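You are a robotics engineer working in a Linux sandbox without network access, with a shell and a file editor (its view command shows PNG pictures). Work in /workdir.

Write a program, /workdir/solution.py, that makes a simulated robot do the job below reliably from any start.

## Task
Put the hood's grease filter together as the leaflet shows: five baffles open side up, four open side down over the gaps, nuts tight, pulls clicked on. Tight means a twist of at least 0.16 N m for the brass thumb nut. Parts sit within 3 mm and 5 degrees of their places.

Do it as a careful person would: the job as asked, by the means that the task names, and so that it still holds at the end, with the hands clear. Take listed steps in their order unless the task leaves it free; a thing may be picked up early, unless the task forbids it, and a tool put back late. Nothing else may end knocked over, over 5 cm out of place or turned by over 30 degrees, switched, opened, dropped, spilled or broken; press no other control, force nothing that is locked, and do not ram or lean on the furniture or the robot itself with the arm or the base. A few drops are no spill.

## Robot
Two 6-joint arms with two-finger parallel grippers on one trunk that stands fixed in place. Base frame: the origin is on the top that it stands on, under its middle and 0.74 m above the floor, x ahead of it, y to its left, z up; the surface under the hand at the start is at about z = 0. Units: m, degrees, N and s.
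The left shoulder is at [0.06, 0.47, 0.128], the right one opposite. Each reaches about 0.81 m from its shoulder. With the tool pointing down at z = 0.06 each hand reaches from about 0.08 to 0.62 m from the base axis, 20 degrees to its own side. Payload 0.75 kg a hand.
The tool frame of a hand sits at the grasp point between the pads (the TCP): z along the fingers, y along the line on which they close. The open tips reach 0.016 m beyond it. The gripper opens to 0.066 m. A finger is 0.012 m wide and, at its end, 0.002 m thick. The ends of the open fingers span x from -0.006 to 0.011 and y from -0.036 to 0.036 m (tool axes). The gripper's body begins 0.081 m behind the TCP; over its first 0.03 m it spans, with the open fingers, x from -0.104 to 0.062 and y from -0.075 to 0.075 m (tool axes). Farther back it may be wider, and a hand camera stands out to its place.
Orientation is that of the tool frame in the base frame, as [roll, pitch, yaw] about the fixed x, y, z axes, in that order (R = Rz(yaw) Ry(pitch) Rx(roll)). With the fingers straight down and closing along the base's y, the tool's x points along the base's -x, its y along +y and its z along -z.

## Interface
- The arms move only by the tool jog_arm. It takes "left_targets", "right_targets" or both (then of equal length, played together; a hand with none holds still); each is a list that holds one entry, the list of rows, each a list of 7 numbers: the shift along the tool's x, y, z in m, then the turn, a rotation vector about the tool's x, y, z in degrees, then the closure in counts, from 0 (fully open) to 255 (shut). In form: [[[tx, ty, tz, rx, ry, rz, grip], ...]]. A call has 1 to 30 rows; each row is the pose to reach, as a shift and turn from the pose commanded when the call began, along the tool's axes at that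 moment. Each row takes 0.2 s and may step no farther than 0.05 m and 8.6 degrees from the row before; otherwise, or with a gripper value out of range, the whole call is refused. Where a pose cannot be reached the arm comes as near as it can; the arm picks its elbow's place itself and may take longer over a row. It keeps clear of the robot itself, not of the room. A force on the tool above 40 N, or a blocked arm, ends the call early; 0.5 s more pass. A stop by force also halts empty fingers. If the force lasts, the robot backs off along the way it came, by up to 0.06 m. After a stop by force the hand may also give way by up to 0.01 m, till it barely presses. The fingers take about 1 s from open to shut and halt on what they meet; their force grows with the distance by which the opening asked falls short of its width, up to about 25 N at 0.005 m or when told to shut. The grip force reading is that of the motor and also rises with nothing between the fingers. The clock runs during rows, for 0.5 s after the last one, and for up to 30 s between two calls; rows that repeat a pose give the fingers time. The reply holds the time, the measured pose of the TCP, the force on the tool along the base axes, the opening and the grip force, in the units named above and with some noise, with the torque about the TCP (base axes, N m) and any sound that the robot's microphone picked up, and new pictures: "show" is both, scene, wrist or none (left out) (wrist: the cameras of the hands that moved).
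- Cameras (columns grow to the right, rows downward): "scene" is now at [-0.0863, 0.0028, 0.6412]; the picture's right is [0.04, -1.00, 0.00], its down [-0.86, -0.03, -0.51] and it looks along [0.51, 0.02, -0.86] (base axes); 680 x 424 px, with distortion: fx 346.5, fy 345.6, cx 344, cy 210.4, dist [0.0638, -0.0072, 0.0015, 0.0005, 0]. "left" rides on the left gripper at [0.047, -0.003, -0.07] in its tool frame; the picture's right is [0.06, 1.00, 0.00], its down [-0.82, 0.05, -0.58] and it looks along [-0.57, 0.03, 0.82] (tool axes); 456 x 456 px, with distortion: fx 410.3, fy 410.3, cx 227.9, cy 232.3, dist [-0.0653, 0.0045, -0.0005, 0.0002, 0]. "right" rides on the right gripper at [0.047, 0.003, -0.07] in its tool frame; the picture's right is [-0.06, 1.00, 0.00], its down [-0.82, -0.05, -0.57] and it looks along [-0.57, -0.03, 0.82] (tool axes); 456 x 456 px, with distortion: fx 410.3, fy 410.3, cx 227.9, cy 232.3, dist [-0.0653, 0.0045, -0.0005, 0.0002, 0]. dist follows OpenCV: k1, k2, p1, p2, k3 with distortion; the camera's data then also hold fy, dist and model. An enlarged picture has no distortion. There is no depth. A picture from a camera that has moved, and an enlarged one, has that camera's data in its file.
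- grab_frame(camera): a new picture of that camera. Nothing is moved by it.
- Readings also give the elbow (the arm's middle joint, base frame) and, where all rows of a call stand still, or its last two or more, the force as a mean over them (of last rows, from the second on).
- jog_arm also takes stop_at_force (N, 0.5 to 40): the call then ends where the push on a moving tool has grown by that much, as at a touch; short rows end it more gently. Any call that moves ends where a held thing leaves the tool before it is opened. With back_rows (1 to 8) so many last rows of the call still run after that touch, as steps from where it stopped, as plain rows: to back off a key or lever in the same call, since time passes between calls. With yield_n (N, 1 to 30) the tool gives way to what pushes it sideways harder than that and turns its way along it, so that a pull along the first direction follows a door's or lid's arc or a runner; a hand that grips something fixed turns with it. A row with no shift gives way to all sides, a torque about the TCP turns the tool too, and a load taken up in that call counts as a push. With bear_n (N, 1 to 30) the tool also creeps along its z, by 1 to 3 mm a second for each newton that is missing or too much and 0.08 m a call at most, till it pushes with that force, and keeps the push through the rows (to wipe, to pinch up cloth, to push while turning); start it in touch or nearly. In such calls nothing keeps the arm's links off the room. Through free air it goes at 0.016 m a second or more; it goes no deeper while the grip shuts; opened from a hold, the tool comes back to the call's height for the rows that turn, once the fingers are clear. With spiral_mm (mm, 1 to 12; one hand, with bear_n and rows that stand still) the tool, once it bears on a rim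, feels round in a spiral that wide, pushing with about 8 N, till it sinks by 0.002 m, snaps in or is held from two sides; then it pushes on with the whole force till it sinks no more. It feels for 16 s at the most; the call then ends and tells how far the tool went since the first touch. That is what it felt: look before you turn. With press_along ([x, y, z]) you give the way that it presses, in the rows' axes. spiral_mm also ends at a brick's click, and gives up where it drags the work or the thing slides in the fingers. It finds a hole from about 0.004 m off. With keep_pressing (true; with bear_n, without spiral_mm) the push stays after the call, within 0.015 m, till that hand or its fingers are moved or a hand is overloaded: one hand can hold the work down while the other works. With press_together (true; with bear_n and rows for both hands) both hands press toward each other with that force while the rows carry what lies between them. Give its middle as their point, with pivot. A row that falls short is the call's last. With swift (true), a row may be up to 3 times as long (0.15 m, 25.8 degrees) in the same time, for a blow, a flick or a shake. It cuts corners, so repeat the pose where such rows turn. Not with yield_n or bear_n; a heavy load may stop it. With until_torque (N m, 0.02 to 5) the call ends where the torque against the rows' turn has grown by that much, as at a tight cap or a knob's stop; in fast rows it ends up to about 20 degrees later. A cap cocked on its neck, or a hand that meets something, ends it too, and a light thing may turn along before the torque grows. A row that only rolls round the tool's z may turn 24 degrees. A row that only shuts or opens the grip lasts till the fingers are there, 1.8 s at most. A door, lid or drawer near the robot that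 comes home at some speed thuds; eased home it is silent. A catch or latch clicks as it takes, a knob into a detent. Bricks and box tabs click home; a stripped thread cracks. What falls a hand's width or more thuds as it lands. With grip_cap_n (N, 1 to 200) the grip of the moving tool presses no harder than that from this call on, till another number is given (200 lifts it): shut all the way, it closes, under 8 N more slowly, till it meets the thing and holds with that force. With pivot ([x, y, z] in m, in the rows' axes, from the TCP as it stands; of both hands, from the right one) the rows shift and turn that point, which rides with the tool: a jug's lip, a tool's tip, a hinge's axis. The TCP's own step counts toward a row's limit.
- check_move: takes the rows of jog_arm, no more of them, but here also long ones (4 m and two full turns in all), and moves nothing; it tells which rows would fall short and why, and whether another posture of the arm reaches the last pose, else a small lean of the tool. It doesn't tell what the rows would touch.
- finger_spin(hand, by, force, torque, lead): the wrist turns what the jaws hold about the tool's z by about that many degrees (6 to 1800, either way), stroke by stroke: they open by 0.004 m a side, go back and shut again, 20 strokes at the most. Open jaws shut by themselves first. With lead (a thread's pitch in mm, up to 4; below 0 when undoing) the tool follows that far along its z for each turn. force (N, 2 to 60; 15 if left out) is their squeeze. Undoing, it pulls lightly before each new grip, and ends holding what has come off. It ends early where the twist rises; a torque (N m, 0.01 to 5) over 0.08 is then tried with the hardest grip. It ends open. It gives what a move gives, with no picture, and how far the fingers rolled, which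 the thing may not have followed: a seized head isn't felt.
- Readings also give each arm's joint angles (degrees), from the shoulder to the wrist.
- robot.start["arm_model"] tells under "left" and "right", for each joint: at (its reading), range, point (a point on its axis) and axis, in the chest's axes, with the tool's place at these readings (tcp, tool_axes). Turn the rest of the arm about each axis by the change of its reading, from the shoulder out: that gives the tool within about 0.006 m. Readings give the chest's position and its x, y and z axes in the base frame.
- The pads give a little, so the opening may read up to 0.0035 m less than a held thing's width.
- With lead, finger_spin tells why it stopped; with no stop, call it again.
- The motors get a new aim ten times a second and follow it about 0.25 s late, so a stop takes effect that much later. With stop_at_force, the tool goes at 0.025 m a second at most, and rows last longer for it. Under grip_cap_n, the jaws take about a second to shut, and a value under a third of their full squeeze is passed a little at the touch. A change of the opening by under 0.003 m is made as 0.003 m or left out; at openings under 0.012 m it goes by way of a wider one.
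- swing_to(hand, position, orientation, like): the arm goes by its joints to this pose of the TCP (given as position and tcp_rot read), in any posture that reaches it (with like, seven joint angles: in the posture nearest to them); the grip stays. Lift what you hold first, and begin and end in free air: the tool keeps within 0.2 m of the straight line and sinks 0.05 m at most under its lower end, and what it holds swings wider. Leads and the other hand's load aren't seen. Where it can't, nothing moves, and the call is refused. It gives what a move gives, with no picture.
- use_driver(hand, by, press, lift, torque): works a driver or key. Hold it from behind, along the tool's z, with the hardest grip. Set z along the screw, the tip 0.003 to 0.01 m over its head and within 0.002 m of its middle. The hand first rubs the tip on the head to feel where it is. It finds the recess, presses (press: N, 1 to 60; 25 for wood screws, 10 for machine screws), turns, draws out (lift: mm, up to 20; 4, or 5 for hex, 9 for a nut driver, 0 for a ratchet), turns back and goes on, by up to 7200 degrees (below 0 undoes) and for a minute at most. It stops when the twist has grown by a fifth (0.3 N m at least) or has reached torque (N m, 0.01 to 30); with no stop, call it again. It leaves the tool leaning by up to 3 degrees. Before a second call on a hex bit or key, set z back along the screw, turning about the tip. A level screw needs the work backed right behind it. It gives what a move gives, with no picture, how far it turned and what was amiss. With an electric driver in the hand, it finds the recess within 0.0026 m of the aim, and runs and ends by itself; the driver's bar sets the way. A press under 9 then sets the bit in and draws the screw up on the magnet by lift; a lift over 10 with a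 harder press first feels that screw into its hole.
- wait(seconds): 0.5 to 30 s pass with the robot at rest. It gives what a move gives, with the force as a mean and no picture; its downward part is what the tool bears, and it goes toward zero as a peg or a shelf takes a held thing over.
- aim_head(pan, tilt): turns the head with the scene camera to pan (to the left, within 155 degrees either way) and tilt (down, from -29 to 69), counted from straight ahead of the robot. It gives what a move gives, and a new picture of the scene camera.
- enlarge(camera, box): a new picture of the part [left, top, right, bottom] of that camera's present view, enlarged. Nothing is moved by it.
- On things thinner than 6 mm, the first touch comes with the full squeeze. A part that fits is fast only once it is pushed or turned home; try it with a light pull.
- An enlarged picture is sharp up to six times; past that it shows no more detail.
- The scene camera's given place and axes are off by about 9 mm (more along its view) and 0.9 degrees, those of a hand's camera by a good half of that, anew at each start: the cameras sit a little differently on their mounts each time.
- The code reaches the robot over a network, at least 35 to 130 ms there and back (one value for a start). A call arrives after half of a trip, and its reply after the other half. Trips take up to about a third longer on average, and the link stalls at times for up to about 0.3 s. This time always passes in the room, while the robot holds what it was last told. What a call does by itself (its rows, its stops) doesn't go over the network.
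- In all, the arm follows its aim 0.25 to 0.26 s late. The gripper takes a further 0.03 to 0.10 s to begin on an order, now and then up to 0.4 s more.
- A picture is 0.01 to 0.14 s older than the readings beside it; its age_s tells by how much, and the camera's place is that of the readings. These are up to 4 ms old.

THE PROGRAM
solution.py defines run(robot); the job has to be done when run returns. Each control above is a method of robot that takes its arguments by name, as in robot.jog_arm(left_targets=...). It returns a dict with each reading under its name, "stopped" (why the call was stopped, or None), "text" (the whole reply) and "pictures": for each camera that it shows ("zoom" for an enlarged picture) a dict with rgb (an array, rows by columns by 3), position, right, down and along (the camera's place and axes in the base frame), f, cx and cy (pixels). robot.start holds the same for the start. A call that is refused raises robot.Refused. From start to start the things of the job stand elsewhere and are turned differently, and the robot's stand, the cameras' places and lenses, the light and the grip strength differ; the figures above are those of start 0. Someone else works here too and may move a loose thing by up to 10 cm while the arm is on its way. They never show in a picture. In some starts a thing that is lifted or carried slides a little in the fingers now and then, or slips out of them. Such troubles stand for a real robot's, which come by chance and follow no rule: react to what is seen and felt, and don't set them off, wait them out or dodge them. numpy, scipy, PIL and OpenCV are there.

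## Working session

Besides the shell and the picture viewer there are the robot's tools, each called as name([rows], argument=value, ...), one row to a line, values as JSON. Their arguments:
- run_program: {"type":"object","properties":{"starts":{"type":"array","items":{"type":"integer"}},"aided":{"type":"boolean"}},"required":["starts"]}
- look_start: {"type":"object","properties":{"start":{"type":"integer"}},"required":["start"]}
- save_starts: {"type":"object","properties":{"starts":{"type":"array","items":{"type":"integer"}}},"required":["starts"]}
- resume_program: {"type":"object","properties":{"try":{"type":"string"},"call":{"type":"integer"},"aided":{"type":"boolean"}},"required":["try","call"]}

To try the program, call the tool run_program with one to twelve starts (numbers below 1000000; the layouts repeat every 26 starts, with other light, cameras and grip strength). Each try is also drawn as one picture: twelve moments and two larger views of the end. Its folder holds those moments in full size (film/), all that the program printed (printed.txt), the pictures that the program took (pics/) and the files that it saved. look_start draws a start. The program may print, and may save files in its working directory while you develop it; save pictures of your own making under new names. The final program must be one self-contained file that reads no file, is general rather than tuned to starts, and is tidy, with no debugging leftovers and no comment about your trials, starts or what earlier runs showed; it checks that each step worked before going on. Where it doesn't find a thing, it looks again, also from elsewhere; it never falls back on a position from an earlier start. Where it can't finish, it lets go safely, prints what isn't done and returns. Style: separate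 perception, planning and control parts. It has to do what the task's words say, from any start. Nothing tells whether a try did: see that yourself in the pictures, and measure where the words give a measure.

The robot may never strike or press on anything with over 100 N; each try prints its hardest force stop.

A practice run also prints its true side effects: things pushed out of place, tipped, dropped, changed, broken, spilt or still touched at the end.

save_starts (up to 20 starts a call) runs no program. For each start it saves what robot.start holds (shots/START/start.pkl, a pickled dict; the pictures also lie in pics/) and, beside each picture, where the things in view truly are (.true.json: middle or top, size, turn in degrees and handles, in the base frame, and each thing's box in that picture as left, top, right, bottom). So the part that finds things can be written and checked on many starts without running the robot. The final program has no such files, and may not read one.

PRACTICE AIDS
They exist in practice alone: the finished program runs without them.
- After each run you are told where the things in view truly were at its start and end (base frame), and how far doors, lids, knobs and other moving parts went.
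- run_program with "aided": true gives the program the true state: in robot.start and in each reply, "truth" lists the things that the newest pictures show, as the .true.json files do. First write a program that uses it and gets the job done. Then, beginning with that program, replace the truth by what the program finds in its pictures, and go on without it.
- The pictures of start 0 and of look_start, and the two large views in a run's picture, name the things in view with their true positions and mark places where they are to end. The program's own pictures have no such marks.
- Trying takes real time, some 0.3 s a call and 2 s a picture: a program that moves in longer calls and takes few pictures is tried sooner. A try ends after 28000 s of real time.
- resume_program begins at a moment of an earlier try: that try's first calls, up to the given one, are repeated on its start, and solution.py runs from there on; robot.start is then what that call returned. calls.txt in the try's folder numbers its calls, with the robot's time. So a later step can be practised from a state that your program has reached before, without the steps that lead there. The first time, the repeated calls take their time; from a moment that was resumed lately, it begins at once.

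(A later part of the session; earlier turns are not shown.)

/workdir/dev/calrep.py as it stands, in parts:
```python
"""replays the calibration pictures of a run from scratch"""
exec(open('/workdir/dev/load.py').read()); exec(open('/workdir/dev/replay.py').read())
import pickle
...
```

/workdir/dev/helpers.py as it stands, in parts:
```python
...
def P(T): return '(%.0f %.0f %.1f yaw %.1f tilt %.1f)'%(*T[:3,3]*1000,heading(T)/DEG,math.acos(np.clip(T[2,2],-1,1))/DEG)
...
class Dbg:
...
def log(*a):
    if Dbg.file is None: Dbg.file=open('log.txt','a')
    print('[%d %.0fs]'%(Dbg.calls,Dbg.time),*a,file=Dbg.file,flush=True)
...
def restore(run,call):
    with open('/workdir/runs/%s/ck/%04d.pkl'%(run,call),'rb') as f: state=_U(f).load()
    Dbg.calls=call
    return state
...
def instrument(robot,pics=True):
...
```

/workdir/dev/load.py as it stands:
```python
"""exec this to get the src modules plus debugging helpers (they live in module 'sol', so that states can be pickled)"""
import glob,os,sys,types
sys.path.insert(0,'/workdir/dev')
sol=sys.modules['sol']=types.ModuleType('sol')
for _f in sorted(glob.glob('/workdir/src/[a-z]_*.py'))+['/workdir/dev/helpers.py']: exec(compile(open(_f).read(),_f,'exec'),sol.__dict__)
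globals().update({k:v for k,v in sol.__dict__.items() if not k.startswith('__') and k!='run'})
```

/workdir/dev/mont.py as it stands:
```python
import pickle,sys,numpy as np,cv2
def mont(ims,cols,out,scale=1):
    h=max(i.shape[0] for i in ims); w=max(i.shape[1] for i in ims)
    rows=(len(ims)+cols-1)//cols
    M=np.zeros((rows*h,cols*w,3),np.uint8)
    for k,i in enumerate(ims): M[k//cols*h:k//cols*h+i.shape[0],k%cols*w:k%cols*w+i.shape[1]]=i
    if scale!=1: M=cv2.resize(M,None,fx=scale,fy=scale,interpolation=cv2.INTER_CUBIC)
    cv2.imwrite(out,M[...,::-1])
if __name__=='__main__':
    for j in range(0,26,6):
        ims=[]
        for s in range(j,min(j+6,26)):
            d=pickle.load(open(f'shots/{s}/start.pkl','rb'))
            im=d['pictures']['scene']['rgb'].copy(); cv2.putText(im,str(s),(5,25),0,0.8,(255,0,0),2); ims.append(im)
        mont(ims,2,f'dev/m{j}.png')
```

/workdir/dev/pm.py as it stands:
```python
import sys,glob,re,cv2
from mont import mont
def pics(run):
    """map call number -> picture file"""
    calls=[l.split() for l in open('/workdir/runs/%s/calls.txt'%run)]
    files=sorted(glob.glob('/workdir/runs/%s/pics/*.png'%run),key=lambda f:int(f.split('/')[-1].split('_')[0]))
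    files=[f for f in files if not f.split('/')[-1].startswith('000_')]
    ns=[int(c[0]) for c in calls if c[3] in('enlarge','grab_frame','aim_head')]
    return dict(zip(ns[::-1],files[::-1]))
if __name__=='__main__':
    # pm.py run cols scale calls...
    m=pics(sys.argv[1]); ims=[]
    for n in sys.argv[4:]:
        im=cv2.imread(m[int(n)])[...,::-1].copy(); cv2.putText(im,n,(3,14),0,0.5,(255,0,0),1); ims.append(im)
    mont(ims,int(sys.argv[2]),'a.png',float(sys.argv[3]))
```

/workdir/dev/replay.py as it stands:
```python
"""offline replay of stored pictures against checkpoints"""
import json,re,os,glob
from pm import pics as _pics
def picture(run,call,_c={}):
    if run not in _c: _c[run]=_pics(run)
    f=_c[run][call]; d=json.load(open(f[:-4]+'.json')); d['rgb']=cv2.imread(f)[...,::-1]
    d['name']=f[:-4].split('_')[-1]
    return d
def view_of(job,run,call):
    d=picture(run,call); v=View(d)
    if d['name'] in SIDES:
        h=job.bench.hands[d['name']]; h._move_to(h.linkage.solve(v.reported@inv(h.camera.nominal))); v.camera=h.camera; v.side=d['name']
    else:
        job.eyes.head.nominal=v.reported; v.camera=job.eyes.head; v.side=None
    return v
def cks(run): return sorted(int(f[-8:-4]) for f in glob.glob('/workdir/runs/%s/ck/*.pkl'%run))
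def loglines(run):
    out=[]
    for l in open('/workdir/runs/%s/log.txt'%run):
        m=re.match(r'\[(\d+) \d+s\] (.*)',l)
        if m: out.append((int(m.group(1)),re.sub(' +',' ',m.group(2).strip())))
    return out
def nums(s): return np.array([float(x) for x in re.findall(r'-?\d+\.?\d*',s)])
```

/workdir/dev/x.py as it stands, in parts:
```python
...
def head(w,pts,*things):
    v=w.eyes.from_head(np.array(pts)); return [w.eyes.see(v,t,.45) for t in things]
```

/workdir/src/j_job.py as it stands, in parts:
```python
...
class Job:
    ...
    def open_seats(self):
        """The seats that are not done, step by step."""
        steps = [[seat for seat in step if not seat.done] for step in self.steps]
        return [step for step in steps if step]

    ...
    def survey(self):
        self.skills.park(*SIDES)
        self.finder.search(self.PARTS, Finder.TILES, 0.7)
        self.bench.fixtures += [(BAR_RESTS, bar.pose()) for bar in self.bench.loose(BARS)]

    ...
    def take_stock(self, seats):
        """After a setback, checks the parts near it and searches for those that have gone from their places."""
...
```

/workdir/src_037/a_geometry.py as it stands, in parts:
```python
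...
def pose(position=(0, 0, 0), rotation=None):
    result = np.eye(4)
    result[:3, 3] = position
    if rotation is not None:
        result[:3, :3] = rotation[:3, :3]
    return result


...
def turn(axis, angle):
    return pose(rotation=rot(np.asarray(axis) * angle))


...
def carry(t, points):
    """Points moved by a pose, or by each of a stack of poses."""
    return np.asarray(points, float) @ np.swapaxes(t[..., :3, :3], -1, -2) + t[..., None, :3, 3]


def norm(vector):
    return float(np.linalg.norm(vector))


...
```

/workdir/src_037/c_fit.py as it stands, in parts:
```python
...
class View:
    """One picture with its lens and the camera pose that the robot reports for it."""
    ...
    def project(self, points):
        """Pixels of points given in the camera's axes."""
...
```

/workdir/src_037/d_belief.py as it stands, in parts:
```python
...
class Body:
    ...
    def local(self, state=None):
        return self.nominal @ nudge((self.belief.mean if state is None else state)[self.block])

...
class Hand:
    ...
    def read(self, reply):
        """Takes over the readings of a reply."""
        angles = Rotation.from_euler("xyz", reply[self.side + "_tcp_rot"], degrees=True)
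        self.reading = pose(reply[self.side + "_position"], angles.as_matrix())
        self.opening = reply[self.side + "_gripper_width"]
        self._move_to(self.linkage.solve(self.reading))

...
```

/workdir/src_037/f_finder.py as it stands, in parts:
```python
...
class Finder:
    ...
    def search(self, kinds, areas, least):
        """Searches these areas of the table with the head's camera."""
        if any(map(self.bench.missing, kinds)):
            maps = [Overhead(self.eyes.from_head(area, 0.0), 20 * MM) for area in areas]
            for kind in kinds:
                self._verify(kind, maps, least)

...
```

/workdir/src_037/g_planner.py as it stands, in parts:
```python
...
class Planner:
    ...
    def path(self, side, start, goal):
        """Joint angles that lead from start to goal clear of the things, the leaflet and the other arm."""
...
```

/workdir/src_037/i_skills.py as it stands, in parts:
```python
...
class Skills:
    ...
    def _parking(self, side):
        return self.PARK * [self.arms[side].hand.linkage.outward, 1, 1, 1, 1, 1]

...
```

View /workdir/a.png

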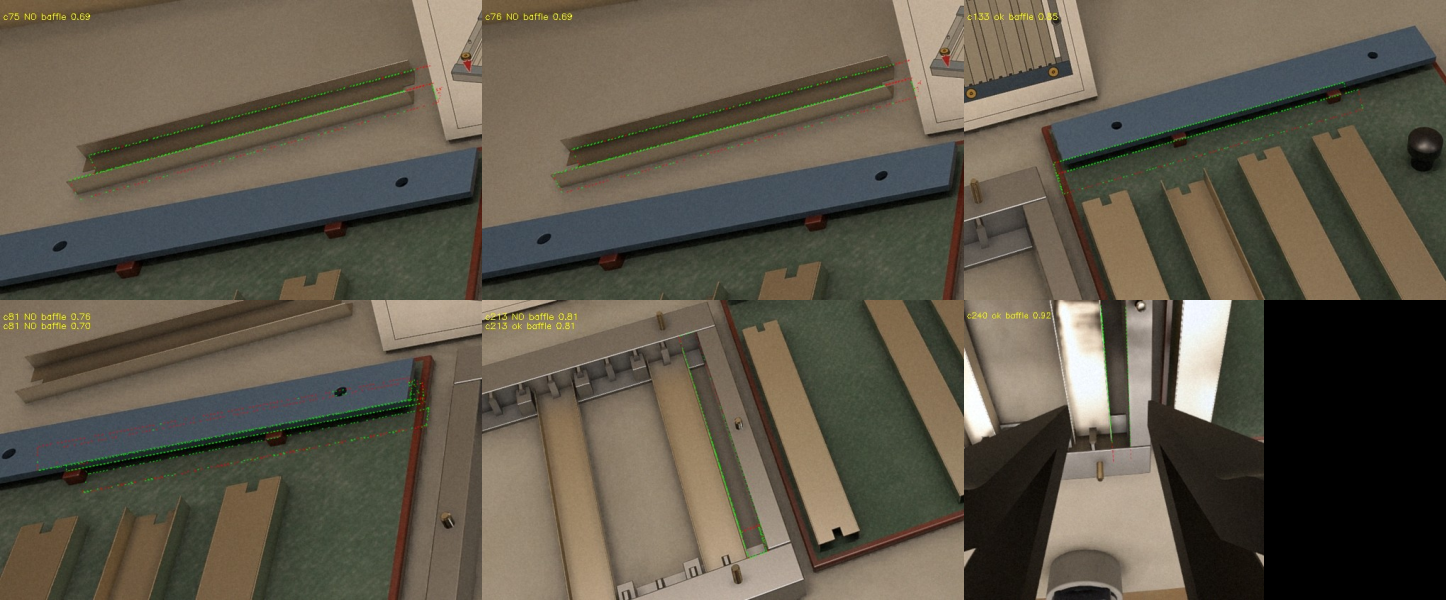

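```bash
cd /workdir; cat > /tmp/drops.py <<'E'
import sys,glob,json,re,numpy as np
for d in sorted(glob.glob('/workdir/runs/%s_*'%sys.argv[1])):
    L=[(int(m.group(1)),m.group(2)) for l in open(d+'/log.txt') if (m:=re.match(r'\[(\d+) \d+s\] (.*)',l))]
    T=[json.loads(l) for l in open(d+'/truth.jsonl')]
    print(d.split('/')[-1])
    for i,(c,l) in enumerate(L):
        if 'SETBACK' in l and 'held thing left' in l:
            pick=[x for _,x in L[:i] if x.startswith('PICK')][-1]; key=re.search(r'(baffle|bar|nut|pull)',pick).group(1)
            before={tuple(np.round(t[1][:2])) for cc,ts in T if cc<c for t in ts if key in t[0]}; before=np.array(list(before)) if before else np.zeros((1,2))
            nxt=next((cc for cc,x in L[i:] if x.startswith('PICK')),9999)
            new={}
            for cc,ts in T:
                if c<cc<=nxt:
                    for t in ts:
                        if key in t[0] and np.linalg.norm(before-t[1][:2],axis=1).min()>1.6: new[tuple(np.round(np.array(t[1])/4))]=t
            oks=[x for cc,x in L[i:] if cc<=nxt and 'borrowed' in x]
            mode=[x for _,x in L[:i] if 'FORCED' in x][-1].split()[2] if 'forced' in l else 'NATURAL'
            print('  c%d %s %s ->'%(c,key,mode),[(tuple(round(v) for v in t[1]),t[2],t[3]) for t in new.values()][:3],'| calls %d'%(nxt-c),[re.search(r'\((.*?)\)',x).group(1) for x in oks][-1:])
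E
python3 /tmp/drops.py 037 | cut -c1-220
```

```text
037_start131
  c180 baffle lift -> [((330, 308, 16), 89.0, 180)] | calls 9 ['333 307 16.1 yaw -0.8 tilt 180.0']
  c345 baffle carry -> [((343, 93, 16), 88.0, 180)] | calls 9 ['343 91 16.1 yaw -2.0 tilt 180.0']
  c449 bar lift -> [] | calls 9 ['496 -459 18.1 yaw 89.6 tilt 0.5']
  c909 pull carry -> [((441, -144, 46), -176.0, 90)] | calls 35 []
  c968 pull carry -> [((295, -52, 21), 152.0, 9)] | calls 43 []
037_start134
  c266 baffle lift -> [] | calls 8 ['280 -343 16.1 yaw -0.4 tilt 180.0']
  c322 baffle lift -> [((280, 260, 16), 89.0, 180)] | calls 7 ['281 260 16.1 yaw -1.2 tilt 180.0']
  c337 baffle lift -> [((279, -351, 16), 88.0, 180)] | calls 7 ['280 -352 16.1 yaw -1.8 tilt 180.0']
  c354 baffle carry -> [((310, 191, 16), 90.0, 180)] | calls 9 ['312 190 16.1 yaw -0.1 tilt 180.0']
  c373 baffle carry -> [((317, -285, 16), 89.0, 180)] | calls 8 ['318 -286 16.5 yaw -1.1 tilt 179.8']
  c840 nut lift -> [((112, -345, 7), 19.0, 0)] | calls 8 []
  c1013 pull carry -> [((343, -194, 20), -101.0, 159)] | calls 25 []
  c1247 pull carry -> [((340, -171, 12), -174.0, 90), ((356, -136, 43), 140.0, 0)] | calls 96 []
  c1517 pull carry -> [((417, -187, 12), 135.0, 90)] | calls 7 []
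037_start137
  c122 baffle carry -> [((359, -104, 30), -102.0, 27)] | calls 14 ['359 -107 27.1 yaw -8.8 tilt 23.2']
  c246 baffle carry -> [((394, 16, 173), -18.0, 86), ((353, 104, 87), 90.0, 1), ((352, 105, 39), 90.0, 1)] | calls 34 []
  c343 baffle carry -> [((374, 113, 25), 88.0, 173)] | calls 19 ['352 76 34.5 yaw -0.1 tilt 6.1']
  c724 nut carry -> [((359, -368, 16), -41.0, 0)] | calls 7 []
  c741 nut carry -> [((360, -441, 16), -67.0, 0)] | calls 9 []
  c760 nut carry -> [] | calls 7 []
  c987 nut lift -> [] | calls 8 []
  c1004 nut lift -> [((357, -440, 16), -66.0, 0)] | calls 9 []
  c1289 pull lift -> [((397, -401, 23), 82.0, 0)] | calls 7 []
  c1323 pull lift -> [((201, -92, 14), 47.0, 180)] | calls 8 []
037_start139
  c148 baffle lift -> [] | calls 12 ['387 441 7.1 yaw 16.1 tilt 0.0']
  c171 baffle carry -> [((230, 48, 22), -117.0, 15), ((330, 140, 16), 89.0, 180)] | calls 9 ['231 50 22.0 yaw -25.6 tilt 14.4']
  c276 baffle lift -> [((330, 142, 16), 89.0, 180)] | calls 7 ['331 144 16.1 yaw -0.5 tilt 180.0']
  c334 baffle carry -> [((350, -210, 25), 89.0, 173)] | calls 38 ['329 -67 36.4 yaw -1.2 tilt 170.0']
037_start141
  c146 baffle lift -> [] | calls 10 ['291 -179 16.1 yaw 1.3 tilt 0.0']
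  c207 baffle carry -> [((290, 64, 32), -97.0, 4)] | calls 21 ['291 64 31.7 yaw -6.5 tilt 4.0']
  c275 baffle carry -> [((275, 47, 32), -97.0, 5)] | calls 23 ['276 47 33.2 yaw -7.1 tilt 4.3']
  c330 baffle lift -> [((332, 511, 16), 90.0, 180)] | calls 8 ['333 512 16.1 yaw 0.3 tilt 180.0']
  c346 baffle lift -> [((329, 455, 16), 90.0, 180)] | calls 9 ['331 455 16.0 yaw -0.3 tilt 180.0']
  c363 baffle lift -> [((327, 341, 16), 90.0, 180)] | calls 8 ['329 341 16.1 yaw 0.2 tilt 180.0']
  c407 baffle carry -> [((390, 264, 24), -100.0, 5)] | calls 8 ['390 263 27.3 yaw -10.0 tilt 4.0']
  c450 baffle carry -> [((348, 174, 35), 90.0, 160)] | calls 23 ['343 170 44.1 yaw 1.3 tilt 15.1']
037_start142
  c96 baffle lift -> [] | calls 12 ['330 396 16.0 yaw 0.3 tilt 0.0']
  c195 baffle lift -> [] | calls 8 ['330 -130 16.1 yaw -0.2 tilt 180.0']
  c271 baffle carry -> [((278, 87, 32), -95.0, 4)] | calls 27 ['328 31 47.7 yaw 1.4 tilt 5.4']
037_start151
037_start155
  c120 baffle NATURAL -> [] | calls 10 ['332 392 16.0 yaw -0.4 tilt 0.0']
  c189 baffle carry -> [((330, -127, 16), 89.0, 180), ((259, -138, 23), 80.0, 152)] | calls 10 ['436 -210 46.7 yaw 90.6 tilt 40.5']
```

```bash
cd /workdir; cat > dev/bench.py <<'E'
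"""offline benchmark of the search: bench.py [case indices]"""
exec(open('/workdir/dev/load.py').read()); exec(open('/workdir/dev/replay.py').read())
import sys,time,json
class Stock:
    """stands in for the head: crops the sharpest recorded picture that holds the points"""
    def __init__(s,job,run,calls):
        s.job=job; s.pics=[]
        m=_pics(run)
        for c in calls:
            if c in m and 'zoom' in m[c]: s.pics.append((c,picture(run,c)))
        s.views=[View(d) for _,d in s.pics]; s.n=0
    def __call__(s,points,border=0.02):
        eyes=s.job.eyes; best=None; s.n+=1
        for (c,d),v in zip(s.pics,s.views):
            eyes.head.nominal=v.reported; local=carry(inv(eyes.head.pose()),points); px=v.project(local)
            lo,hi=px.min(0),px.max(0); inside=np.prod((np.minimum(hi,v.size)-np.maximum(lo,0)).clip(0))/np.prod(hi-lo)
            half=np.ptp(px,axis=0)/2+border*v.focal/local[:,2].mean(); k=(half/v.size).max()*2
            key=min(inside,0.995)*10-abs(math.log(k))*(1 if k<1 else 0.5)
            if best is None or key>best[0]: best=(key,c,d,v,px,k)
        _,c,d,v,px,k=best; d=dict(d)
        if k<0.9:
            k=max(k,v.focal[0]/346/6); half=k*v.size/2; mid=np.clip((px.min(0)+px.max(0))/2,half,v.size-half); o=mid-half
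            d['rgb']=cv2.warpAffine(np.ascontiguousarray(d['rgb']),np.array([[k,0,o[0]+0.5*k-0.5],[0,k,o[1]+0.5*k-0.5]]),tuple(map(int,v.size)),flags=cv2.INTER_CUBIC|cv2.WARP_INVERSE_MAP,borderMode=cv2.BORDER_REPLICATE)
            d['f']=d['f']/k; d.pop('fy',None); d['cx']=(d['cx']-o[0])/k; d['cy']=(d['cy']-o[1])/k
        v=View(d); eyes.head.nominal=v.reported; v.camera=eyes.head; v.call=c; return v
def cases():
    out=[]
    for d in sorted(glob.glob('/workdir/runs/03[57]_*'))+sorted(glob.glob('/workdir/runs/03[89]_*'))+sorted(glob.glob('/workdir/runs/04*')):
        run=d.split('/')[-1]
        if not os.path.exists(d+'/log.txt'): continue
        L=loglines(run); K=cks(run)
        for i,(c,l) in enumerate(L):
            if 'SETBACK' in l and 'held thing left' in l:
                ck=min(k for k in K if k>=c); nxt=next((cc for cc,x in L[i:] if x.startswith('PICK')),None)
                pick=[x for _,x in L[:i] if x.startswith('PICK')][-1]; key=re.search(r'(baffle|bar|nut|pull)',pick).group(1)
                if nxt: out.append((run,ck,nxt,key))
    return out
def truths(run,a,b,key):
    f='/workdir/runs/%s/truth.jsonl'%run
    if not os.path.exists(f): return []
    return list({tuple(np.round(np.array(t[1])/5)):t for c,ts in map(json.loads,open(f)) if a<c<=b for t in ts if key in t[0]}.values())
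def setup(run,ck,nxt):
    job=restore(run,ck); Dbg.robot=None
    job.finder.refuted=[]; job.finder.orderly=False
    for s in SIDES: job.bench.hands[s].joints=job.skills._parking(s)
    job.eyes.from_head=Stock(job,run,range(ck,nxt+1)); job.skills.park=lambda *a:None
    return job
def report(job,things,T):
    out=[]
    for t in things:
        if not t.found: out.append('MISSING'); continue
        p=t.pose()[:3,3]*1000; near=min(T,key=lambda x:norm(p-x[1]),default=None)
        tilt=math.acos(np.clip((t.pose()@(turn(X,math.pi/2) if t.kind is EDGEWISE else np.eye(4)))[2,2],-1,1))/DEG
        out.append('%s%s%s'%('E'*(t.kind is EDGEWISE),P(t.pose()),'' if near is None else ' err %s tilt %.0f/%.0f %s'%((p-near[1]).round(),tilt,near[3],'ok' if norm(p-near[1])<12 and abs(tilt-near[3])<15 else 'WRONG')))
    return out
if __name__=='__main__':
    C=cases(); sel=[int(a) for a in sys.argv[1:] if a.isdigit()]; keys=[a for a in sys.argv[1:] if a.isalpha()]
    if '-v' in sys.argv:
        os.makedirs('/tmp/b',exist_ok=True); os.chdir('/tmp/b'); os.system('rm -rf fits log.txt'); instrument(None); Dbg.file=sys.stdout
    for n,(run,ck,nxt,key) in enumerate(C):
        if (sel and n not in sel) or (keys and key not in keys): continue
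        job=setup(run,ck,nxt); lost=list(job.finder.lost); t0=time.time(); stock=job.eyes.from_head
        if '-v' in sys.argv:
            def fh(*a,**k): Dbg.calls+=1; return stock(*a,**k)
            job.eyes.from_head=fh; Dbg.calls=0
        job.take_stock(job.open_seats()[0])
        print(n,run,ck,key,'views',stock.n,'%.0fs'%(time.time()-t0),*report(job,lost,truths(run,ck,nxt,key)),flush=True)
E
cd dev; time python3 bench.py 2>&1 | cut -c1-170
```

```text
0 035_start116 145 baffle views 21 31s E(377 280 31.1 yaw 3.1 tilt 4.4)
1 035_start119 446 nut views 3 1s MISSING
2 035_start119 470 nut views 3 1s (253 -319 15.5 yaw 0.0 tilt 179.4)
3 035_start121 391 baffle views 3 1s (329 -248 16.2 yaw -0.0 tilt 180.0)
4 035_start121 488 nut views 5 1s (290 -420 6.5 yaw 0.0 tilt 1.0)
5 037_start131 182 baffle views 4 2s (333 307 16.1 yaw -0.8 tilt 180.0) err [ 3. -1.  0.] tilt 180/180 ok
6 037_start131 347 baffle views 4 2s (343 91 16.1 yaw -2.0 tilt 180.0) err [ 0. -2.  0.] tilt 180/180 ok
7 037_start131 451 bar views 4 1s (495 -459 18.2 yaw 89.6 tilt 0.5) err [ 2. -4. -3.] tilt 0/0 ok
8 037_start131 911 pull views 4 1s (437 -148 48.0 yaw 1.2 tilt 20.1) err [-4. -4.  2.] tilt 20/90 WRONG
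9 037_start131 970 pull views 8 2s MISSING
10 037_start134 268 baffle views 4 1s (280 -343 16.1 yaw -0.4 tilt 180.0) err [ 0. -1.  0.] tilt 180/180 ok
11 037_start134 324 baffle views 3 1s (281 260 16.1 yaw -1.2 tilt 180.0) err [1. 0. 0.] tilt 180/180 ok
12 037_start134 339 baffle views 3 1s (280 -352 16.1 yaw -1.8 tilt 180.0) err [ 1. -1.  0.] tilt 180/180 ok
13 037_start134 356 baffle views 5 2s (312 190 16.1 yaw -0.1 tilt 180.0) err [ 2. -1.  0.] tilt 180/180 ok
14 037_start134 375 baffle views 4 1s (318 -286 16.5 yaw -1.1 tilt 179.8) err [ 1. -1.  1.] tilt 180/180 ok
15 037_start134 842 nut views 3 1s (113 -346 6.4 yaw 0.0 tilt 0.2) err [ 1. -1. -1.] tilt 0/0 ok
16 037_start134 1015 pull views 9 3s MISSING
Traceback (most recent call last):
  File "/workdir/dev/bench.py", line 66, in <module>
    job.take_stock(job.open_seats()[0])
    ~~~~~~~~~~~~~~^^^^^^^^^^^^^^^^^^^^^
  File "/workdir/src/j_job.py", line 157, in take_stock
    self.skills.check_frame()
    ~~~~~~~~~~~~~~~~~~~~~~~^^
  File "/workdir/src/i_skills.py", line 73, in check_frame
    raise Setback("the frame isn't where it was")
sol.Setback: the frame isn't where it was
real	0m58.578s
user	1m41.139s
sys	0m1.192s
```

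```bash
cd /workdir/dev; python3 - <<'E'
s=open('bench.py').read()
s=s.replace("""        job.take_stock(job.open_seats()[0])
        print(""","""        try:
            if key=='survey':
                job.finder.orderly=True; job.survey(); T=[t for t in truths(run,ck,nxt,'baffle')]
                r=[x for x in report(job,[t for t in job.bench.things if t.kind.name=='baffle'],T) if 'WRONG' in x or 'MISS' in x or not re.search(r'yaw -?(0|180|179)\\.\\d tilt (0|180).0',x)]
                print(n,run,'survey views',stock.n,'%.0fs'%(time.time()-t0),r,[t.kind.name for t in job.bench.things if not t.found],flush=True); continue
            job.take_stock(job.open_seats()[0])
        except Setback as e: print(n,run,e); continue
        print(""")
s=s.replace("""    return out
def truths""","""    for d in sorted(glob.glob('/workdir/runs/03[5789]_*'))+sorted(glob.glob('/workdir/runs/04*')):
        run=d.split('/')[-1]
        if os.path.exists(d+'/log.txt') and len(K:=cks(run))>1: out.append((run,K[0],K[1],'survey'))
    return out
def truths""")
open('bench.py','w').write(s)
E
python3 - <<'E'
import cv2,glob,json
import sys; sys.path.insert(0,'/workdir/dev')
from pm import pics
m=pics('037_start151'); im=cv2.imread(m[81]); cv2.imwrite('/workdir/a.png',cv2.resize(im[150:424,430:680],None,fx=3,fy=3,interpolation=cv2.INTER_CUBIC))
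E
grep -o '"name": "[a-z ]*board[^}]*' /workdir/shots/0/pics/*scene*.true.json /workdir/shots/0/*.true.json 2>/dev/null | head -3 | cut -c1-400; (OMP_NUM_THREADS=1 OPENBLAS_NUM_THREADS=1 python3 bench.py baffle > /tmp/base_baffle.txt 2>&1 &) 
```

```text
(no output)
```

View /workdir/a.png

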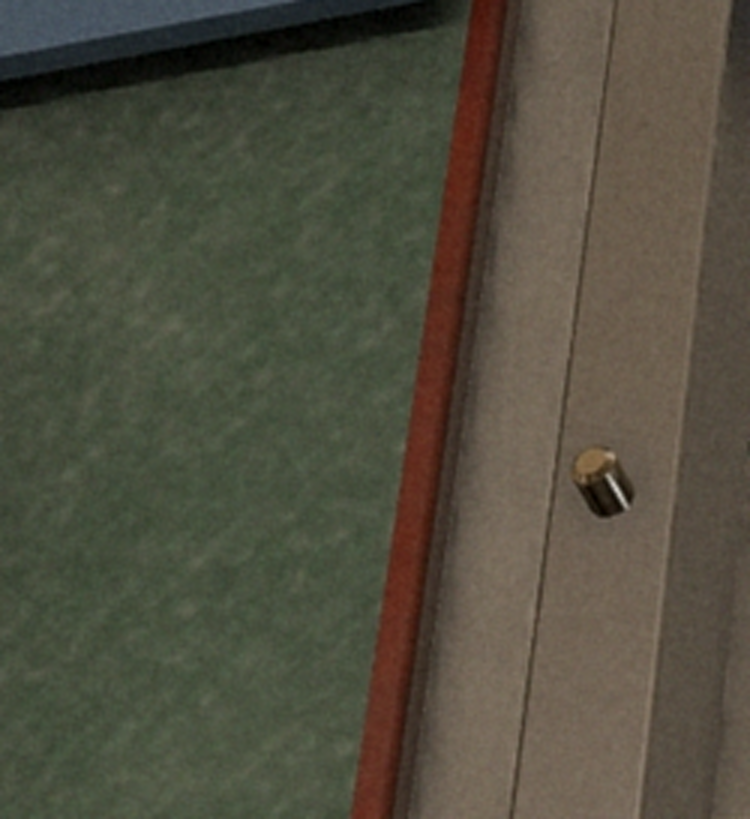

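```bash
cd /workdir; ls; wc -l src/*; cat /tmp/base_baffle.txt | tail -40; ps aux | grep python | head
```

```text
a.png
dev
pics
runs
shots
solution.py
src
src_025
src_034
src_035
src_037
start0
   230 src/a_geometry.py
   229 src/b_models.py
   215 src/c_fit.py
   185 src/d_belief.py
   227 src/e_eyes.py
   297 src/f_finder.py
   336 src/g_planner.py
   146 src/h_arm.py
   452 src/i_skills.py
   209 src/j_job.py
  2526 total
0 035_start116 145 baffle views 21 29s E(377 280 31.1 yaw 3.1 tilt 4.4)
3 035_start121 391 baffle views 3 2s (329 -248 16.2 yaw -0.0 tilt 180.0)
5 037_start131 182 baffle views 4 2s (333 307 16.1 yaw -0.8 tilt 180.0) err [ 3. -1.  0.] tilt 180/180 ok
6 037_start131 347 baffle views 4 2s (343 91 16.1 yaw -2.0 tilt 180.0) err [ 0. -2.  0.] tilt 180/180 ok
agent    14157  0.0  0.0   4320  2640 ?        S    05:39   0:00 grep python
```

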